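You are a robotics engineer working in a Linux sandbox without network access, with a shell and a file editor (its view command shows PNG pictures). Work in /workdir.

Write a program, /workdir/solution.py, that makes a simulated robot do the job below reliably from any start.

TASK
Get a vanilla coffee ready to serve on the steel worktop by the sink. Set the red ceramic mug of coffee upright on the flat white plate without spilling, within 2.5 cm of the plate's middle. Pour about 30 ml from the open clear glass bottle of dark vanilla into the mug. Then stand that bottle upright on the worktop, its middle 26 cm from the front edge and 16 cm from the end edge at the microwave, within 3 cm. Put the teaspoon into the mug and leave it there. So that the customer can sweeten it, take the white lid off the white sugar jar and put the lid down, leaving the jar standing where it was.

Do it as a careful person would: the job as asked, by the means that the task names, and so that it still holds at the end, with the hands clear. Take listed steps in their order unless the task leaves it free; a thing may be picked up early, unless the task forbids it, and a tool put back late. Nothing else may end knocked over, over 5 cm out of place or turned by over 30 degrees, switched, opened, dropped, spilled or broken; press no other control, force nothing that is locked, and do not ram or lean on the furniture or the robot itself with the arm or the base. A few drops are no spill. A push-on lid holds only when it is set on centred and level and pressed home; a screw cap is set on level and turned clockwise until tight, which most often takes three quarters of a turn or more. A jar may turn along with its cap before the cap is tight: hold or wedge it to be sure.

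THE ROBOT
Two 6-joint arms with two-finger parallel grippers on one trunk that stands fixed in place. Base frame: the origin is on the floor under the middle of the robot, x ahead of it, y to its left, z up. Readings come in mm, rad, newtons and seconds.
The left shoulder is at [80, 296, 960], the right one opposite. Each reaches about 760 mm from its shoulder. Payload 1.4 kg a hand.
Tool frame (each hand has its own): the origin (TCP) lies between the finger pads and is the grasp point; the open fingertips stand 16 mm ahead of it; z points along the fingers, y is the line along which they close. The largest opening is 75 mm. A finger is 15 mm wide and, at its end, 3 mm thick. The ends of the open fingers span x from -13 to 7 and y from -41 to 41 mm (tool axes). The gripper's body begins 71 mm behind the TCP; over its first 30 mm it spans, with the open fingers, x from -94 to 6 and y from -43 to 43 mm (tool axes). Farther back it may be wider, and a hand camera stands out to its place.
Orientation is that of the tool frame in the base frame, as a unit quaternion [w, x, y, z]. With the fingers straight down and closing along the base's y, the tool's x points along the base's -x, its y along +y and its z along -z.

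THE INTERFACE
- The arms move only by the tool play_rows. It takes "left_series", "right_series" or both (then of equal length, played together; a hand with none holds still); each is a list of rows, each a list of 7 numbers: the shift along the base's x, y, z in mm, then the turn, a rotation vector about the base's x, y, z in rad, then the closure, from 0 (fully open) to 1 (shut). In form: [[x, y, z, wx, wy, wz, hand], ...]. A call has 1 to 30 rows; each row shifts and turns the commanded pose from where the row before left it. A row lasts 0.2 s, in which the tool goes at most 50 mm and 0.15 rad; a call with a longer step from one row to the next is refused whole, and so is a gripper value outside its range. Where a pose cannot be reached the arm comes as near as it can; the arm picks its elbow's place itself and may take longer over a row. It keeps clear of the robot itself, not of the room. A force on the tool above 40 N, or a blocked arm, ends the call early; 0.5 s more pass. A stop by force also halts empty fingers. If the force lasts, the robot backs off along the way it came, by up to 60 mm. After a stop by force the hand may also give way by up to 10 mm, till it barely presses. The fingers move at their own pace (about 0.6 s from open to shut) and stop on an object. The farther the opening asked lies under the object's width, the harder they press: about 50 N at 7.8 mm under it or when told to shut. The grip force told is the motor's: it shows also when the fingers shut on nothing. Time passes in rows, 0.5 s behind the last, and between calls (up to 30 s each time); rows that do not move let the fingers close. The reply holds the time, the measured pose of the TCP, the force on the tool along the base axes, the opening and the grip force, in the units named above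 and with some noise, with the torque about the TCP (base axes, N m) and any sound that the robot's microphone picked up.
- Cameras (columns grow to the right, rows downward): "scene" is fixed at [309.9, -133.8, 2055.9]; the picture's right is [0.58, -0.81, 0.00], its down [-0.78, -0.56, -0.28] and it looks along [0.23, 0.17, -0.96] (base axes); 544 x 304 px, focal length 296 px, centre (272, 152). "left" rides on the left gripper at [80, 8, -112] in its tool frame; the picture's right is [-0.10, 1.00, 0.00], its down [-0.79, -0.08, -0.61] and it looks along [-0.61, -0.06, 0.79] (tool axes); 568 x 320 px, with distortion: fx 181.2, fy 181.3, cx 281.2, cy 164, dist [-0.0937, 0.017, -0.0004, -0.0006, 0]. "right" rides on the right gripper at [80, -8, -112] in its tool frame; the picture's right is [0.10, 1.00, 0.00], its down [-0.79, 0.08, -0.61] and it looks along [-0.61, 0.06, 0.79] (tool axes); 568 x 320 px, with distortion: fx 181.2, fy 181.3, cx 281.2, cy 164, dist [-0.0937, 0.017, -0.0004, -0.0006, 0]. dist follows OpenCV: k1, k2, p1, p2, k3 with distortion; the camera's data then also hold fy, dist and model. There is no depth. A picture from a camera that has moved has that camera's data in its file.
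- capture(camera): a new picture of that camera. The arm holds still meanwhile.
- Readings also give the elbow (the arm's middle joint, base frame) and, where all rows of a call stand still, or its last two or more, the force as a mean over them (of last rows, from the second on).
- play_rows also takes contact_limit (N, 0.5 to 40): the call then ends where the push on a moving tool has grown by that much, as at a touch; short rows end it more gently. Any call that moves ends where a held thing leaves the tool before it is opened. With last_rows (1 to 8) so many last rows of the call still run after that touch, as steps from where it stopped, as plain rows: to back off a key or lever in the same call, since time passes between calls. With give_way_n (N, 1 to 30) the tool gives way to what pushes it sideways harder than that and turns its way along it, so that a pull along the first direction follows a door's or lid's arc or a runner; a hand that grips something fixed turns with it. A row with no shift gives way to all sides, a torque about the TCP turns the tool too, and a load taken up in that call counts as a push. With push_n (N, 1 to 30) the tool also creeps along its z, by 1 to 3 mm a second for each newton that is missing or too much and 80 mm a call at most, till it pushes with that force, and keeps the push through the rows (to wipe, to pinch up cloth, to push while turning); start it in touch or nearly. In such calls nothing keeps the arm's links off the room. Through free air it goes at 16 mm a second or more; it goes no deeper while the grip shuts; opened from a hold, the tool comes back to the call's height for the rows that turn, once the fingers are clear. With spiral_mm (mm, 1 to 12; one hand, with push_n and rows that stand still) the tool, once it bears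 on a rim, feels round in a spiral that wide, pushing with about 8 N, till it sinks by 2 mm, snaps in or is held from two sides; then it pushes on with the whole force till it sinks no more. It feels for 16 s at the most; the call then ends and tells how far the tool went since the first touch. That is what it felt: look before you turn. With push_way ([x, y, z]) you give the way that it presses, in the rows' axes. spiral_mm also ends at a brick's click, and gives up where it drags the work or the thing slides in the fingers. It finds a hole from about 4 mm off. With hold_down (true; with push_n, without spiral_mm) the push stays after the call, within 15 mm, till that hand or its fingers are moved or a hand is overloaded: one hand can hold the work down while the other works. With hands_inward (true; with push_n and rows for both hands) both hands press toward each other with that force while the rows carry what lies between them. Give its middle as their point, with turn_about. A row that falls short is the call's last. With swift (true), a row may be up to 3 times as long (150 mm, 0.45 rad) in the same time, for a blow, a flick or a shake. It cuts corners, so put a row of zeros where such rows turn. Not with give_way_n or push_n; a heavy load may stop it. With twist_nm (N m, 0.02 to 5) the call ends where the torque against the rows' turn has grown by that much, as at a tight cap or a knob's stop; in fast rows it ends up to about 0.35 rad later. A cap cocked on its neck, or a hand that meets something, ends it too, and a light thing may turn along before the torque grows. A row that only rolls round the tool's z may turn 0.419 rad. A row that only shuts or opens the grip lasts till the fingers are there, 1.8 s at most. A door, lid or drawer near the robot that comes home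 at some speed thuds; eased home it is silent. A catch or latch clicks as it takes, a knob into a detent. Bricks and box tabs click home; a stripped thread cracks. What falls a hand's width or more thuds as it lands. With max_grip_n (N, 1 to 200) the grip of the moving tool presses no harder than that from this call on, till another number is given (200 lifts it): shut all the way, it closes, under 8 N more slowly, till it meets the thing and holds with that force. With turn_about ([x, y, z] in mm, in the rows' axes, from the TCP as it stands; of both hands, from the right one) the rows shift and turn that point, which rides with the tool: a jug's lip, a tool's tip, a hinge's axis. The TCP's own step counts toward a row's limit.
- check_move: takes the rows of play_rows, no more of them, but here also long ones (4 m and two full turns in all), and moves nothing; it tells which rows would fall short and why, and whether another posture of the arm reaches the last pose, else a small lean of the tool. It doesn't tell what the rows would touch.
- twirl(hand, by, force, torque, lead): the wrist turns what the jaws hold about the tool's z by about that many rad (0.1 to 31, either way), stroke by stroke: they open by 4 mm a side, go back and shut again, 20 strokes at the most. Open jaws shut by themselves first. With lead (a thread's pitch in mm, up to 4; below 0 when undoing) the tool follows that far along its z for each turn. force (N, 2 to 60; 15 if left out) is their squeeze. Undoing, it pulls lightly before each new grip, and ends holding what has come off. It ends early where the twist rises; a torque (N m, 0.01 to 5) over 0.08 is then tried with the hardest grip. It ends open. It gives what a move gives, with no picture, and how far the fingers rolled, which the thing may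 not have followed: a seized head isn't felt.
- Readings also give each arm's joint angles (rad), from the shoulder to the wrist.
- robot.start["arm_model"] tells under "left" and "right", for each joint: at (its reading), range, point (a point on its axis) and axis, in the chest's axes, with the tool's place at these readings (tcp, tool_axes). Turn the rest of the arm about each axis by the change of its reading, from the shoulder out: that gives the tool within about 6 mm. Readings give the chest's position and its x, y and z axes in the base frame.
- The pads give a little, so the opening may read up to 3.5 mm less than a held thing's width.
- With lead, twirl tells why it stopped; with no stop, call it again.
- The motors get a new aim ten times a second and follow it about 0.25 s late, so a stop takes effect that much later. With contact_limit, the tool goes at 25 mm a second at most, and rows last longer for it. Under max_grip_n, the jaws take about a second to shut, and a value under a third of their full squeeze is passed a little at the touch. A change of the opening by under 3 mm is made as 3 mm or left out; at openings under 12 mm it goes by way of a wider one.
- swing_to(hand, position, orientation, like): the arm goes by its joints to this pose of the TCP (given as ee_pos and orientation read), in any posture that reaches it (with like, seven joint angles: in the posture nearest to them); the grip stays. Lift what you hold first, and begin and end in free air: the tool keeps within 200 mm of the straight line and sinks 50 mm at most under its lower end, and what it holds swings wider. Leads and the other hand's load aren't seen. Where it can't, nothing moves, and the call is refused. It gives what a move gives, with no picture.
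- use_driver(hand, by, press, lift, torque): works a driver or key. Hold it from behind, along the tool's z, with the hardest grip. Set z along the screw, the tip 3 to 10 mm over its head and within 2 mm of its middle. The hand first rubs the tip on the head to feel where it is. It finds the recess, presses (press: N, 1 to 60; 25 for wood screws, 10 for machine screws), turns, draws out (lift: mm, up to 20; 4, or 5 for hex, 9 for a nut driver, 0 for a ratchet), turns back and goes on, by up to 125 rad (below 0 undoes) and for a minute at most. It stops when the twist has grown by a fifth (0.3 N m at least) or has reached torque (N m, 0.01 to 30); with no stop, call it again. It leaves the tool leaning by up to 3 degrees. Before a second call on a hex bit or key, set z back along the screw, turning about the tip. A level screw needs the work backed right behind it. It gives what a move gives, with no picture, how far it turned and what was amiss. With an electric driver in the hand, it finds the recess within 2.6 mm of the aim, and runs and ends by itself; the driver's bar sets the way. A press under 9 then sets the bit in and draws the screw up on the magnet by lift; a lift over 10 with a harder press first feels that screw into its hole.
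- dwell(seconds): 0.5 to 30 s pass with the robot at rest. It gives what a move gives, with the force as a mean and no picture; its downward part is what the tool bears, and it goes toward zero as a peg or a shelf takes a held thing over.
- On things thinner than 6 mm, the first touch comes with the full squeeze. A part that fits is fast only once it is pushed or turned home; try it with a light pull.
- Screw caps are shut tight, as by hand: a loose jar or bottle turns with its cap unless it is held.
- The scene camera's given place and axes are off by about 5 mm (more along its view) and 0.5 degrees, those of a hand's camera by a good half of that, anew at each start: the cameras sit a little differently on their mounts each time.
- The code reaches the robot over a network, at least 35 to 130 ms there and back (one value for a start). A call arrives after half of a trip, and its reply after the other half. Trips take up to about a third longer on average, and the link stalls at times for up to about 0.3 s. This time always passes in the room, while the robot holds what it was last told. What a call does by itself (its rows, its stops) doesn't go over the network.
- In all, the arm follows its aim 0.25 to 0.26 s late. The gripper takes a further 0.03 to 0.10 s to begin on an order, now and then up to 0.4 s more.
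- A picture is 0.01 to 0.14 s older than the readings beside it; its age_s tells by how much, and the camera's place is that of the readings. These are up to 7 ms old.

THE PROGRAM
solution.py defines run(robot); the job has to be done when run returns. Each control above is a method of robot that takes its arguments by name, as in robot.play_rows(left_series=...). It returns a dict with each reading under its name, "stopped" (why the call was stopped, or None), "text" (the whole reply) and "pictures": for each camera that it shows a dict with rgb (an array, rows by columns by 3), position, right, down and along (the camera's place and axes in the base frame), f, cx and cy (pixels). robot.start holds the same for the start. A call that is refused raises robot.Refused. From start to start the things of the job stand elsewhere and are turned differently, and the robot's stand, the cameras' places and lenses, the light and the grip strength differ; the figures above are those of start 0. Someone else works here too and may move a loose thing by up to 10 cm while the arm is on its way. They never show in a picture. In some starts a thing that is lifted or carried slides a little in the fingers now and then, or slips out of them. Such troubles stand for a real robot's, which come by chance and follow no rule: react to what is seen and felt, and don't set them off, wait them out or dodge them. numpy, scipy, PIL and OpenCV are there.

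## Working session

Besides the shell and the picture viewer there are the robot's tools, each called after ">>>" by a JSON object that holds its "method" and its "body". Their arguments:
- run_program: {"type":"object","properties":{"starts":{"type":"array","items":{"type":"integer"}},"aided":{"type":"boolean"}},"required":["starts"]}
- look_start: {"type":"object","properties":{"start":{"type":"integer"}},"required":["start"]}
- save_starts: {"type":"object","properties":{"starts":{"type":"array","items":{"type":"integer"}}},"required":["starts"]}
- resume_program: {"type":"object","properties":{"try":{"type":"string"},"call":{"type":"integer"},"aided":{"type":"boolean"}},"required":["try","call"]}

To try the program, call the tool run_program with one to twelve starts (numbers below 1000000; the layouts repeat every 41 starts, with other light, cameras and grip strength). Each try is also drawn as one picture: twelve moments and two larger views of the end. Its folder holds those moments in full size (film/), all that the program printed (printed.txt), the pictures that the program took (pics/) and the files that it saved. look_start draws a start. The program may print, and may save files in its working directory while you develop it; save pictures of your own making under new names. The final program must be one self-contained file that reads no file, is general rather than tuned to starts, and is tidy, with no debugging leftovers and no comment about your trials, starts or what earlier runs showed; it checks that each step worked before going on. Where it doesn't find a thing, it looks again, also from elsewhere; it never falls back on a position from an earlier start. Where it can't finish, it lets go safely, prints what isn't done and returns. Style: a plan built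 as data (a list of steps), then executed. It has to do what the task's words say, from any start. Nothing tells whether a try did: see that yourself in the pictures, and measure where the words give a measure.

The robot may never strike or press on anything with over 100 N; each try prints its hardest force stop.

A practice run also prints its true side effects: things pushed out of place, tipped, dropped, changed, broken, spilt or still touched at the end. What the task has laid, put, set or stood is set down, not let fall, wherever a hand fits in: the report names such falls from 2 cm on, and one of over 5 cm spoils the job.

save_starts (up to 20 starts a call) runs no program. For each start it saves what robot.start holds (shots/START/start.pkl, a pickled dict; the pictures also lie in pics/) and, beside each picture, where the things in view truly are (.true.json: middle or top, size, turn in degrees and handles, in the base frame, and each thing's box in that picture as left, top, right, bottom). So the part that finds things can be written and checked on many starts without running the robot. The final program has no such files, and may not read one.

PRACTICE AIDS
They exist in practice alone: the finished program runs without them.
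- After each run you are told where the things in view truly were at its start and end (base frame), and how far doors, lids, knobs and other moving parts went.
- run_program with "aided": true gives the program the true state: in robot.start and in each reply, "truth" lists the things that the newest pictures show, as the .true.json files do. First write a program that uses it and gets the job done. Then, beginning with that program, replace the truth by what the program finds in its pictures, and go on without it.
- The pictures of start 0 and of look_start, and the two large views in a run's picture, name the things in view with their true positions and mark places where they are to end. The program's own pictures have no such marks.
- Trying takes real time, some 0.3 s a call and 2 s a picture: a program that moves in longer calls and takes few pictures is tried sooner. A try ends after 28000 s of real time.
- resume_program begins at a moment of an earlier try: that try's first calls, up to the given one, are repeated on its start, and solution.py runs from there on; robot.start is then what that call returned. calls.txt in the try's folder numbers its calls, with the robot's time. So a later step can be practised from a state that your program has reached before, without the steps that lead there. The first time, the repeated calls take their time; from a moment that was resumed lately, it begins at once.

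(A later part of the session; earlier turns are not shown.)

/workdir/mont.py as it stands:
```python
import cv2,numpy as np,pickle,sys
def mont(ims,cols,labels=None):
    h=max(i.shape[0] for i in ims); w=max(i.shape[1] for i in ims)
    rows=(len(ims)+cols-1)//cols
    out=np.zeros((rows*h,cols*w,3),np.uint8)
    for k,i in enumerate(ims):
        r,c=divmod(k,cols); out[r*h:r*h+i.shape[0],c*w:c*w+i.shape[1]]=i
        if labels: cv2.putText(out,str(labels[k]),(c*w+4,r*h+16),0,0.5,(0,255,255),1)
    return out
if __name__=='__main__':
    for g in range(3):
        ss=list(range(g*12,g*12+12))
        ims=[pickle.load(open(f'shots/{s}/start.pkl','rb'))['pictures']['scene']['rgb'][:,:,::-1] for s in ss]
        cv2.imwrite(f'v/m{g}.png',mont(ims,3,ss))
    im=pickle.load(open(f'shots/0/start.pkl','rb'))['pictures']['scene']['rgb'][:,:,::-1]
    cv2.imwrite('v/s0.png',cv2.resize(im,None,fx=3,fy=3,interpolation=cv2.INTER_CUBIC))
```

```bash
cd /workdir; ls; ls runs; cat showlog.py crop.py; cat k_.py geo.py
```

```text
base.py
base2.py
crop.py
e1.py
e10.py
e2.py
e3.py
e4.py
e5.py
e6.py
e7.py
e8.py
e9.py
e9lib.py
fit1.py
fit2.py
geo.py
gv.py
k0.py
k_.py
kin.py
loc.pkl
loc.py
mont.py
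o1.py
ov.py
pics
prof.py
runs
shots
showlog.py
solution.py
start0
tbl.py
util.py
v
vp.py
wall.py
004_start1
005_start0
006_start0
006_start31
007_start0
008_start0
009_start0
010_start0
011_start0
012_start0
013_start0
014_start0
import sys,pickle,cv2,numpy as np
from mont import mont
L=pickle.load(open(sys.argv[1]+'/log.pkl','rb'))
idx=eval(sys.argv[2]) if len(sys.argv)>2 else range(len(L))
sc=float(sys.argv[3]) if len(sys.argv)>3 else 1
cols=int(sys.argv[4]) if len(sys.argv)>4 else 3
ims=[];lab=[]
for i in idx:
    tag,c,o=L[i]
    im=o['pictures'][c]['rgb'][:,:,::-1]
    if c!='scene': im=im[::-1,::-1]
    ims.append(cv2.resize(im,None,fx=sc,fy=sc,interpolation=cv2.INTER_CUBIC));lab.append(f'{i} {tag} {c}')
cv2.imwrite('v/a.png',mont(ims,cols,lab))
import sys,pickle,cv2,numpy as np
from mont import mont
L=pickle.load(open(sys.argv[1]+'/log.pkl','rb'))
sc=float(sys.argv[3]);cols=int(sys.argv[4])
ims=[];lab=[]
for i,x,y,w,h in eval(sys.argv[2]):
    tag,c,o=L[i]
    im=o['pictures'][c]['rgb'][:,:,::-1]
    if c!='scene': im=im[::-1,::-1]
    im=im[max(0,y):y+h,max(0,x):x+w]
    im=(255*(im/255.)**0.75).astype(np.uint8)
    ims.append(cv2.resize(im,None,fx=sc,fy=sc,interpolation=cv2.INTER_CUBIC));lab.append(f'{i} {tag}')
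cv2.imwrite('v/a.png',mont(ims,cols,lab))
import numpy as np
from scipy.spatial.transform import Rotation as Ro
def rot(v): return Ro.from_rotvec(np.asarray(v,float)).as_matrix()
def rz(a): return rot([0,0,a])
def ry(a): return rot([0,a,0])
def rx(a): return rot([a,0,0])
LO=np.array([-2.58,-1.536,0.035,-1.536,-1.536,-2.059]);HI=np.array([2.58,2.059,3.054,1.536,1.536,2.059])
R0=np.array([[0,0,1.],[0,1,0],[-1,0,0]])
def tool(yaw,pitch,roll=0):
    "deg; pitch 0 level, 90 down; camera below/behind at roll 0"
    y,p,r=np.radians([yaw,pitch,roll])
    return rz(y)@ry(p)@rx(r)@R0
def ik(h,p,R):
    base=np.array([60,300 if h=='left' else -300,960.])
    W=p-R@np.array([44,0,166.3])-base
    a=np.arctan2(W[1],W[0]);r=np.hypot(W[0],W[1])-20
    M=rz(-a)@R@R0.T   # = ry(psi) rz(b) rx(c)
    b=np.arcsin(np.clip(M[1,0],-1,1));psi=np.arctan2(-M[2,0],M[0,0]);c=np.arctan2(-M[1,2],M[1,1])
    rr=r-74*np.cos(psi);zz=W[2]+74*np.sin(psi)
    L1=264;L2=np.hypot(245,60);d=np.hypot(rr,zz)
    if d>=L1+L2: return None
    q2=np.arctan2(rr,zz)-np.arccos((L1*L1+d*d-L2*L2)/(2*L1*d))
    phi=np.arctan2(-(zz-L1*np.cos(q2)),rr-L1*np.sin(q2))+np.arctan2(60,245)
    return np.array([a,q2,phi-q2+np.pi/2,psi-phi,b,c])
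def margin(h,p,R):
    q=ik(h,np.asarray(p,float),R)
    if q is None: return -1
    return min((q-LO).min(),(HI-q).min())
def turn(axis, angle):
    c, s = np.cos(angle), np.sin(angle)
    m = np.zeros(np.shape(angle) + (3, 3))
    i, j = (axis + 1) % 3, (axis + 2) % 3
    m[..., axis, axis] = 1
    m[..., i, i] = m[..., j, j] = c
    m[..., j, i], m[..., i, j] = s, -s
    return m
def toolv(yaw,pitch,roll=0): return turn(2,np.radians(yaw))@turn(1,np.radians(pitch))@turn(0,np.radians(roll))@R0
def ikv(h,p,R):
    W=p-R@np.array([44,0,166.3])-np.array([60,300 if h=='left' else -300,960.])
    a=np.arctan2(W[...,1],W[...,0]);r=np.hypot(W[...,0],W[...,1])-20
    M=turn(2,-a)@R@R0.T
    b=np.arcsin(np.clip(M[...,1,0],-1,1));psi=np.arctan2(-M[...,2,0],M[...,0,0]);c=np.arctan2(-M[...,1,2],M[...,1,1])
    rr=r-74*np.cos(psi);zz=W[...,2]+74*np.sin(psi);L1=264;L2=np.hypot(245,60);d=np.hypot(rr,zz)
    q2=np.arctan2(rr,zz)-np.arccos(np.clip((L1*L1+d*d-L2*L2)/(2*L1*d),-1,1))
    phi=np.arctan2(-(zz-L1*np.cos(q2)),rr-L1*np.sin(q2))+np.arctan2(60,245)
    q=np.stack([a,q2,phi-q2+np.pi/2,psi-phi,b,c],-1)
    return q,np.minimum(np.minimum(q-LO,HI-q).min(-1),(L1+L2-d)/100)
def hand_balls(g):
    B=[]
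    for s in(-1,1):
        for x,z,t in[(5,14,3),(-4,14,3),(4,0,6),(-17,0,6),(2,-18,10),(-33,-18,10),(-1,-36,16),(-48,-36,16),(-70,-50,14),(-89,-57,14),(-5,-57,24),(-38,-57,24)]:
            B.append([x,s*(g/2+t/2),z,t/2+1])
        for x in(-84,-44,-4): B.append([x,s*33,-80,13])
    B+=[[-44,0,-110,30],[-44,0,-140,30],[-44,0,-166,33],[-85,0,-95,15],[80,0,-120,19],[50,0,-122,7],[20,0,-122,7]]
    return np.array(B,float)
```

```bash
cd /workdir; cat base.py base2.py e9lib.py e10.py; cat runs/014_start0/printed.txt | head -80
```

```text
import pickle
def quat_R(q): return Ro.from_quat([q[1],q[2],q[3],q[0]]).as_matrix()
def logv(R): return Ro.from_matrix(R).as_rotvec()
class X:
    def __init__(s,robot):
        s.loud=0;s.r=robot;s.last=robot.start;s.log=[];s.truth={}
        s.note(robot.start)
        s.grip={h:1-robot.start[h+'_opening']/75 for h in('left','right')}
        s.cmd={h:s.pose(h) for h in('left','right')}
    def note(s,o):
        s.last=o if 'left_ee_pos' in o else s.last
        for t in o.get('truth',[]) or []: s.truth[t['name']]=t
        return o
    def pose(s,h): return np.array(s.last[h+'_ee_pos']),quat_R(s.last[h+'_orientation'])
    def move(s,h,p=None,R=None,g=None,v=30,w=0.12,hold=0,**kw):
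        p0,R0_=s.cmd[h]
        p=p0 if p is None else np.array(p,float);R=R0_ if R is None else R
        if g is not None: s.grip[h]=g
        rv=logv(R@R0_.T);n=int(max(1,np.ceil(np.linalg.norm(p-p0)/v),np.ceil(np.linalg.norm(rv)/w)))
        rows=[[*((p-p0)/n),*(rv/n),float(np.clip(s.grip[h],0,1))]]*n+[[0,0,0,0,0,0,float(np.clip(s.grip[h],0,1))]]*hold
        rows=[[float(x) for x in r] for r in rows]
        for i in range(0,len(rows),30):
            o=s.note(s.r.play_rows(**{h+'_series':rows[i:i+30]},**kw))
            if o['stopped']: break
        s.cmd[h]=(p,R)
        pm,Rm=s.pose(h)
        if o['stopped']: s.cmd[h]=(pm,Rm)
        s.loud and print(h[0],'t%.1f'%o['time'],'to',p.round(0),'err',(pm-p).round(1),np.degrees(logv(Rm@R.T)).round(1),'F',o[h+'_contact_force'],'op',o[h+'_opening'],o[h+'_finger_force'],o['stopped'] or '')
        return o
    def cap(s,c,tag=''):
        o=s.r.capture(camera=c);s.note(o)
        s.log.append((tag,c,o));return o
    def save(s): pickle.dump(s.log,open('log.pkl','wb'))
def fk(h,q):
    p=np.array([60,300 if h=='left' else -300,960.]);R=rz(q[0])
    p=p+R@[20,0,0];R=R@ry(q[1]);p=p+R@[0,0,264];R=R@ry(q[2]-np.pi/2)
    p=p+R@[245,0,60];R=R@ry(q[3]);p=p+R@[74,0,0];R=R@rz(q[4])@rx(q[5])@R0
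    return p+R@[44,0,166.3],R
OFF={'left':np.radians([-.86,-.49,.1,-2,2.8,3.04]),'right':np.radians([.52,.22,0,-.66,-1.71,-3.22])}
B=np.array([0,-4,3.])
class Y(X):
    def true(s,h):
        p,R=fk(h,ik(h,*s.pose(h))+OFF[h]);return p+B,R
    def go(s,h,p=None,R=None,fix=0,**kw):
        if p is None: p=s.want[h][0]
        if R is None: R=s.want[h][1]
        p=np.array(p,float);s.want=getattr(s,'want',{});s.want[h]=(p,R)
        q=ik(h,p-B,R)
        pc,Rc=fk(h,q-OFF[h]);o=s.move(h,pc,Rc,**kw)
        for _ in range(fix):
            e=p-s.true(h)[0]
            if np.abs(e).max()>1.5: o=s.move(h,s.cmd[h][0]+e,hold=1)
        return o
    def tr(s,*n):
        print('  T',[(k[:9],s.truth[k]['centre'],s.truth[k]['yaw'],s.truth[k]['tilt']) for k in n])
    def cap(s,c,tag=''):
        o=X.cap(s,c,tag);o['state']={k:v for k,v in s.last.items() if k not in('pictures','truth')};return o
def extra(o): return [l for l in o['text'].split('\n') if not l.startswith(('left_','right_','chest','time','left j','right j'))]
def pour_pose(m,phi,sig,al,th,hh,up):
    Rb=rz(np.radians(phi))@ry(np.radians(al))@rz(np.radians(sig));R=Rb@tool(0,th)
    d=rz(np.radians(phi))[:,0]
    return m-d*12+[0,0,up]-Rb[:,2]*(154-hh),R
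def plan(m):
    best=[]
    for phi in range(-180,180,10):
        for sig in(-90,-75,-60,-45,45,60,75,90):
            mg=min(margin('left',*pour_pose(m,phi,sig,al,22,65,50)) for al in(40,70,90,105))
            if mg>0.1: best.append((abs(sig),-round(mg,2),phi,sig))
    return sorted(best)
def watch(m,pts):
    out=[]
    rng=np.random.default_rng(0)
    for _ in range(20000):
        az=rng.uniform(0,6.28);el=np.radians(rng.uniform(45,60));d=rng.uniform(170,230)
        C=m+d*np.array([np.cos(az)*np.cos(el),np.sin(az)*np.cos(el),np.sin(el)])
        R=tool(rng.uniform(-40,90),rng.uniform(20,70),rng.uniform(-90,90));p=C-R@[80,-8,-112]
        v=R.T@(m-C);z=v@[-.61,.06,.79];u=v@[.1,1,0]/z;w=v@[-.79,.08,-.61]/z
        if z<0 or abs(u)>1.1 or w<-.6 or w>-.3+.6*(abs(u)>.85) or margin('right',p,R)<0.1: continue
        B=hand_balls(75);Q=p+B[:,:3]@R.T
        c=(np.linalg.norm(Q[:,None]-pts[None,:,:3],axis=-1)-B[:,3,None]-pts[None,:,3]).min()
        out.append((min(c,50)-20*np.hypot(u,w),c,p,R,u,w))
    return max(out,key=lambda t:t[0])
def run(robot):
    x=Y(robot);T=x.truth;x.grip['left']=1
    m=np.array([494,-142,1005.]);phi,sig=20,-60
    x.cmd['left']=(lambda p,R:fk('left',ik('left',p-B,R)-OFF['left']))(*pour_pose(m,phi,sig,70,22,65,70))
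    for al in range(74,108,3):
        o=x.go('left',*pour_pose(m+[8,3,0],phi,sig,al,22,65,65),hold=6);x.cap('right',str(al));x.cap('left',str(al));print(al,T['vanilla bottle']['centre'],T['vanilla bottle']['tilt'],extra(o),[k for k in T['vanilla bottle'] if k not in('name','centre','size','yaw','tilt','foot_top_z')])
    x.go('left',*pour_pose(m,phi,sig,70,22,65,80));x.go('left',*pour_pose(m,phi,sig,40,22,65,140));x.go('left',*pour_pose(m+[0,100,0],phi,sig,0,22,65,230));x.cap('right','end');x.cap('left','end')
    x.save()
74 [420.0, -167.0, 1024.0] 72 [] []
77 [419.0, -168.0, 1032.0] 76 [] []
80 [419.0, -169.0, 1033.0] 78 [] []
83 [419.0, -169.0, 1039.0] 81 [] []
86 [418.0, -171.0, 1042.0] 84 [] []
89 [418.0, -172.0, 1046.0] 87 [] []
92 [418.0, -173.0, 1050.0] 90 [] []
95 [419.0, -172.0, 1055.0] 93 [] []
98 [418.0, -172.0, 1058.0] 97 [] []
101 [418.0, -171.0, 1064.0] 100 [] []
104 [419.0, -172.0, 1072.0] 102 [] []
107 [420.0, -173.0, 1074.0] 105 [] []
```

```bash
cd /workdir; python showlog.py runs/014_start0 "range(0,24,2)" 1 3; cp v/a.png v/b.png; python showlog.py runs/014_start0 "range(1,24,2)" 1 3
```

```text
(no output)
```

View /workdir/v/b.png

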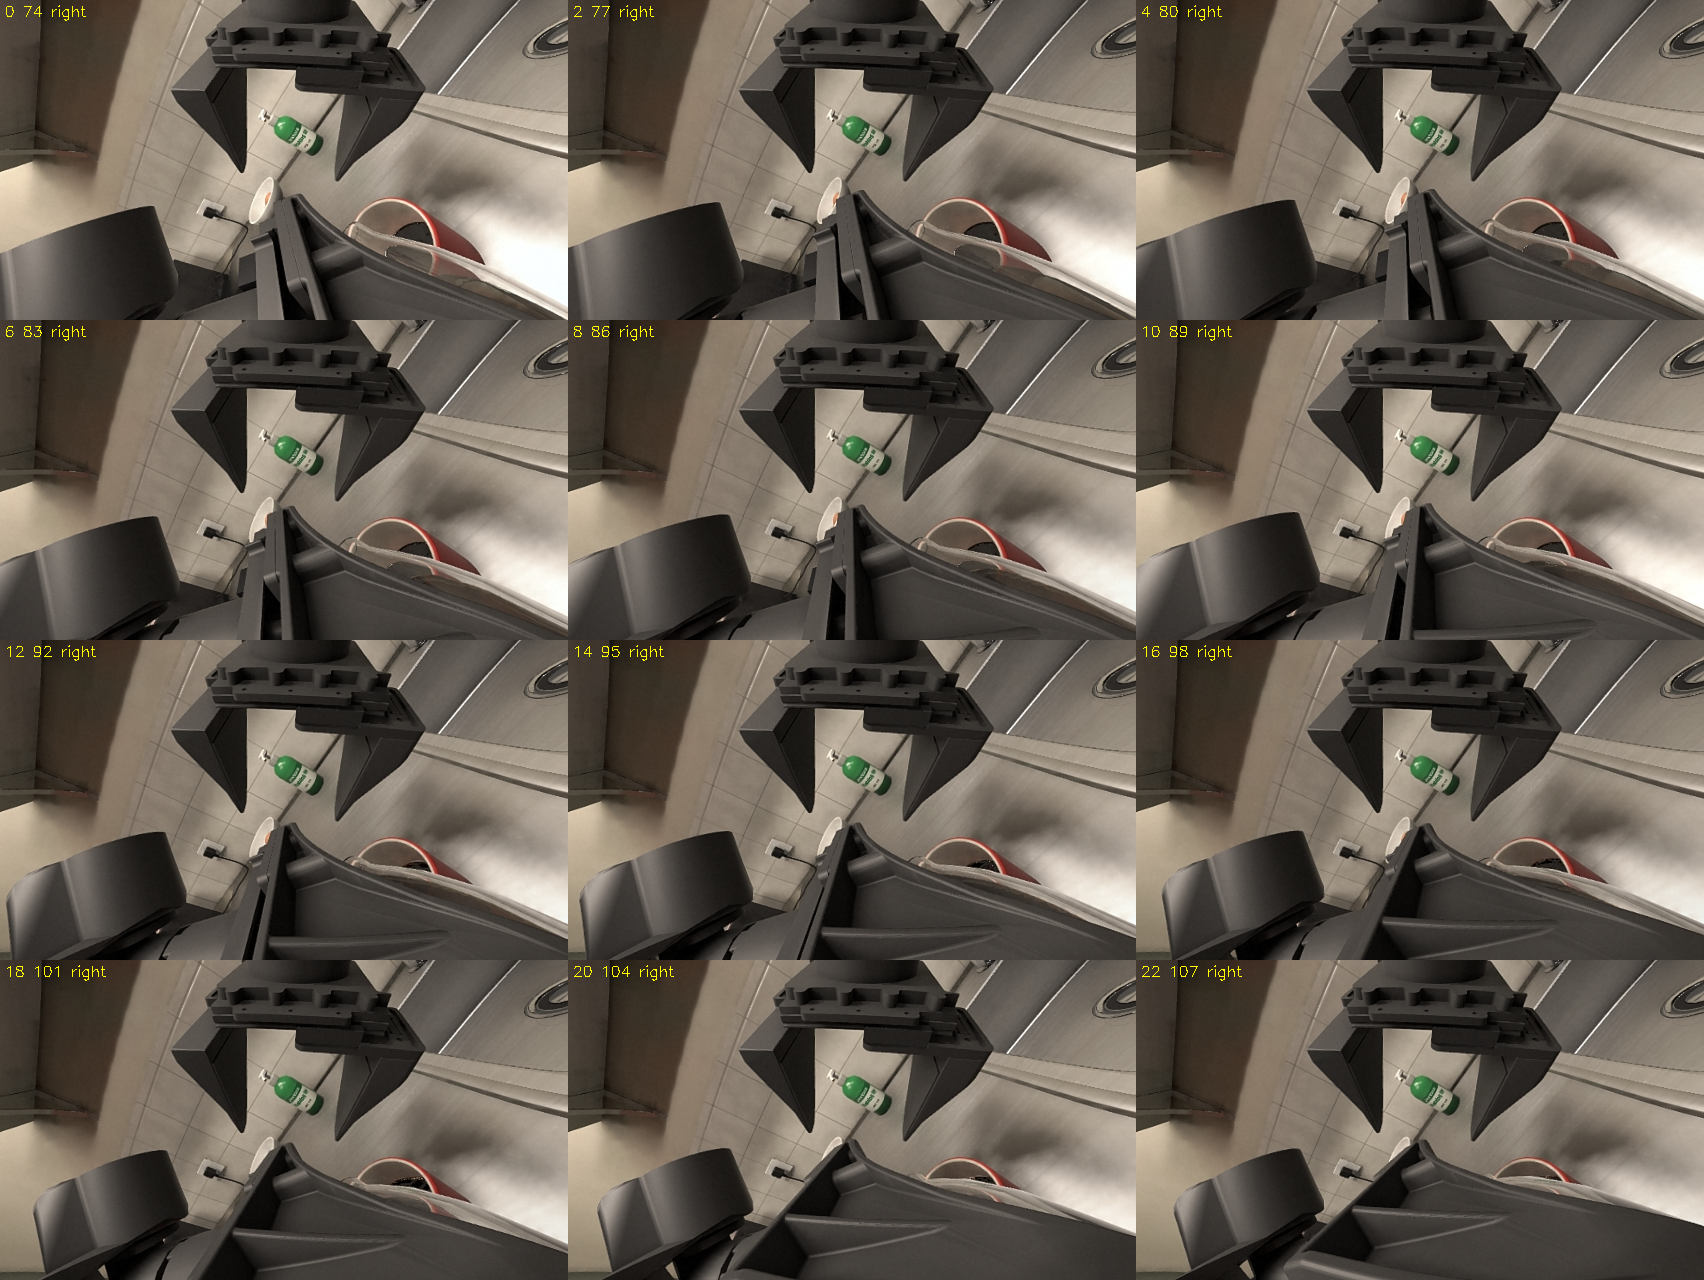

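View /workdir/v/a.png

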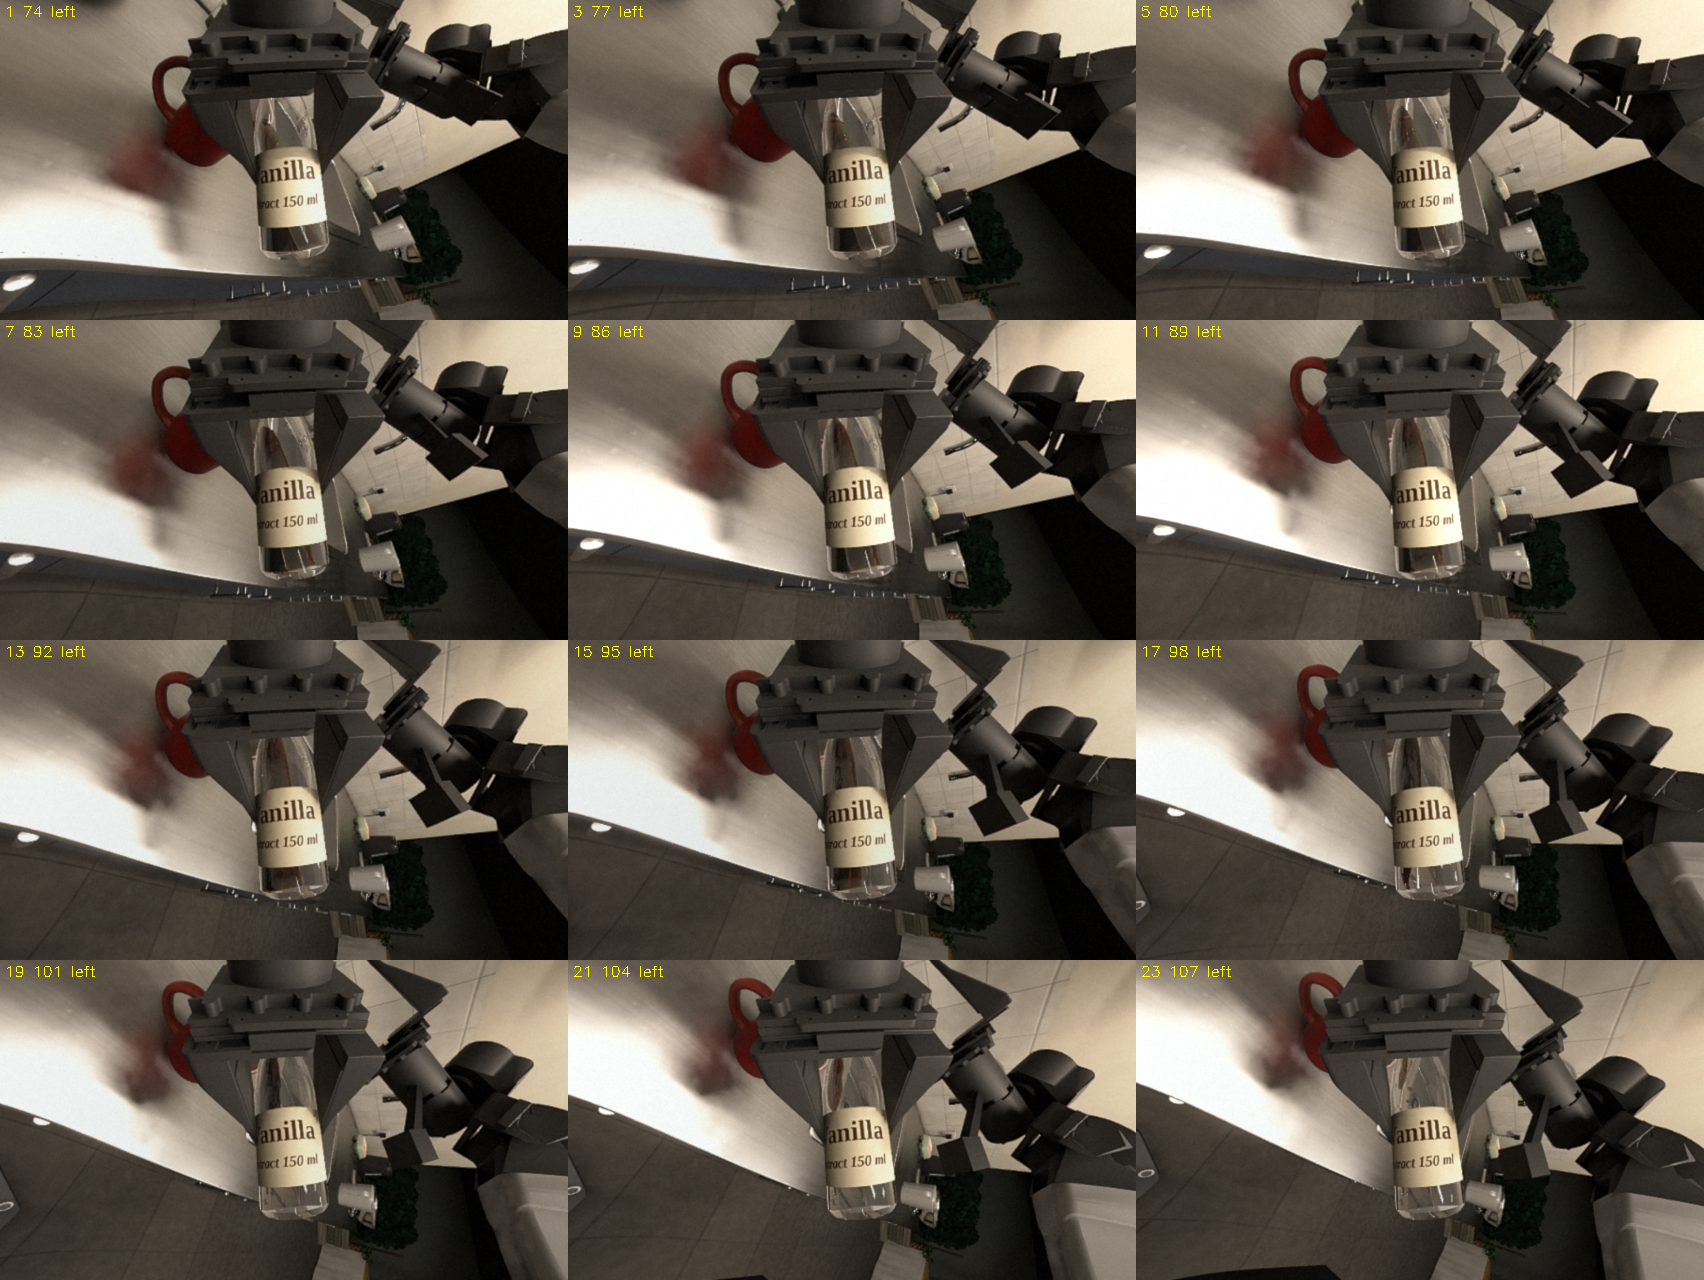

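```bash
cd /workdir; python crop.py runs/014_start0 "[(i,330,180,140,100) for i in range(0,26,2)]" 3 4; cp v/a.png v/b.png; python crop.py runs/014_start0 "[(i,235,80,110,190) for i in range(1,26,2)]" 2.2 7
```

```text
(no output)
```

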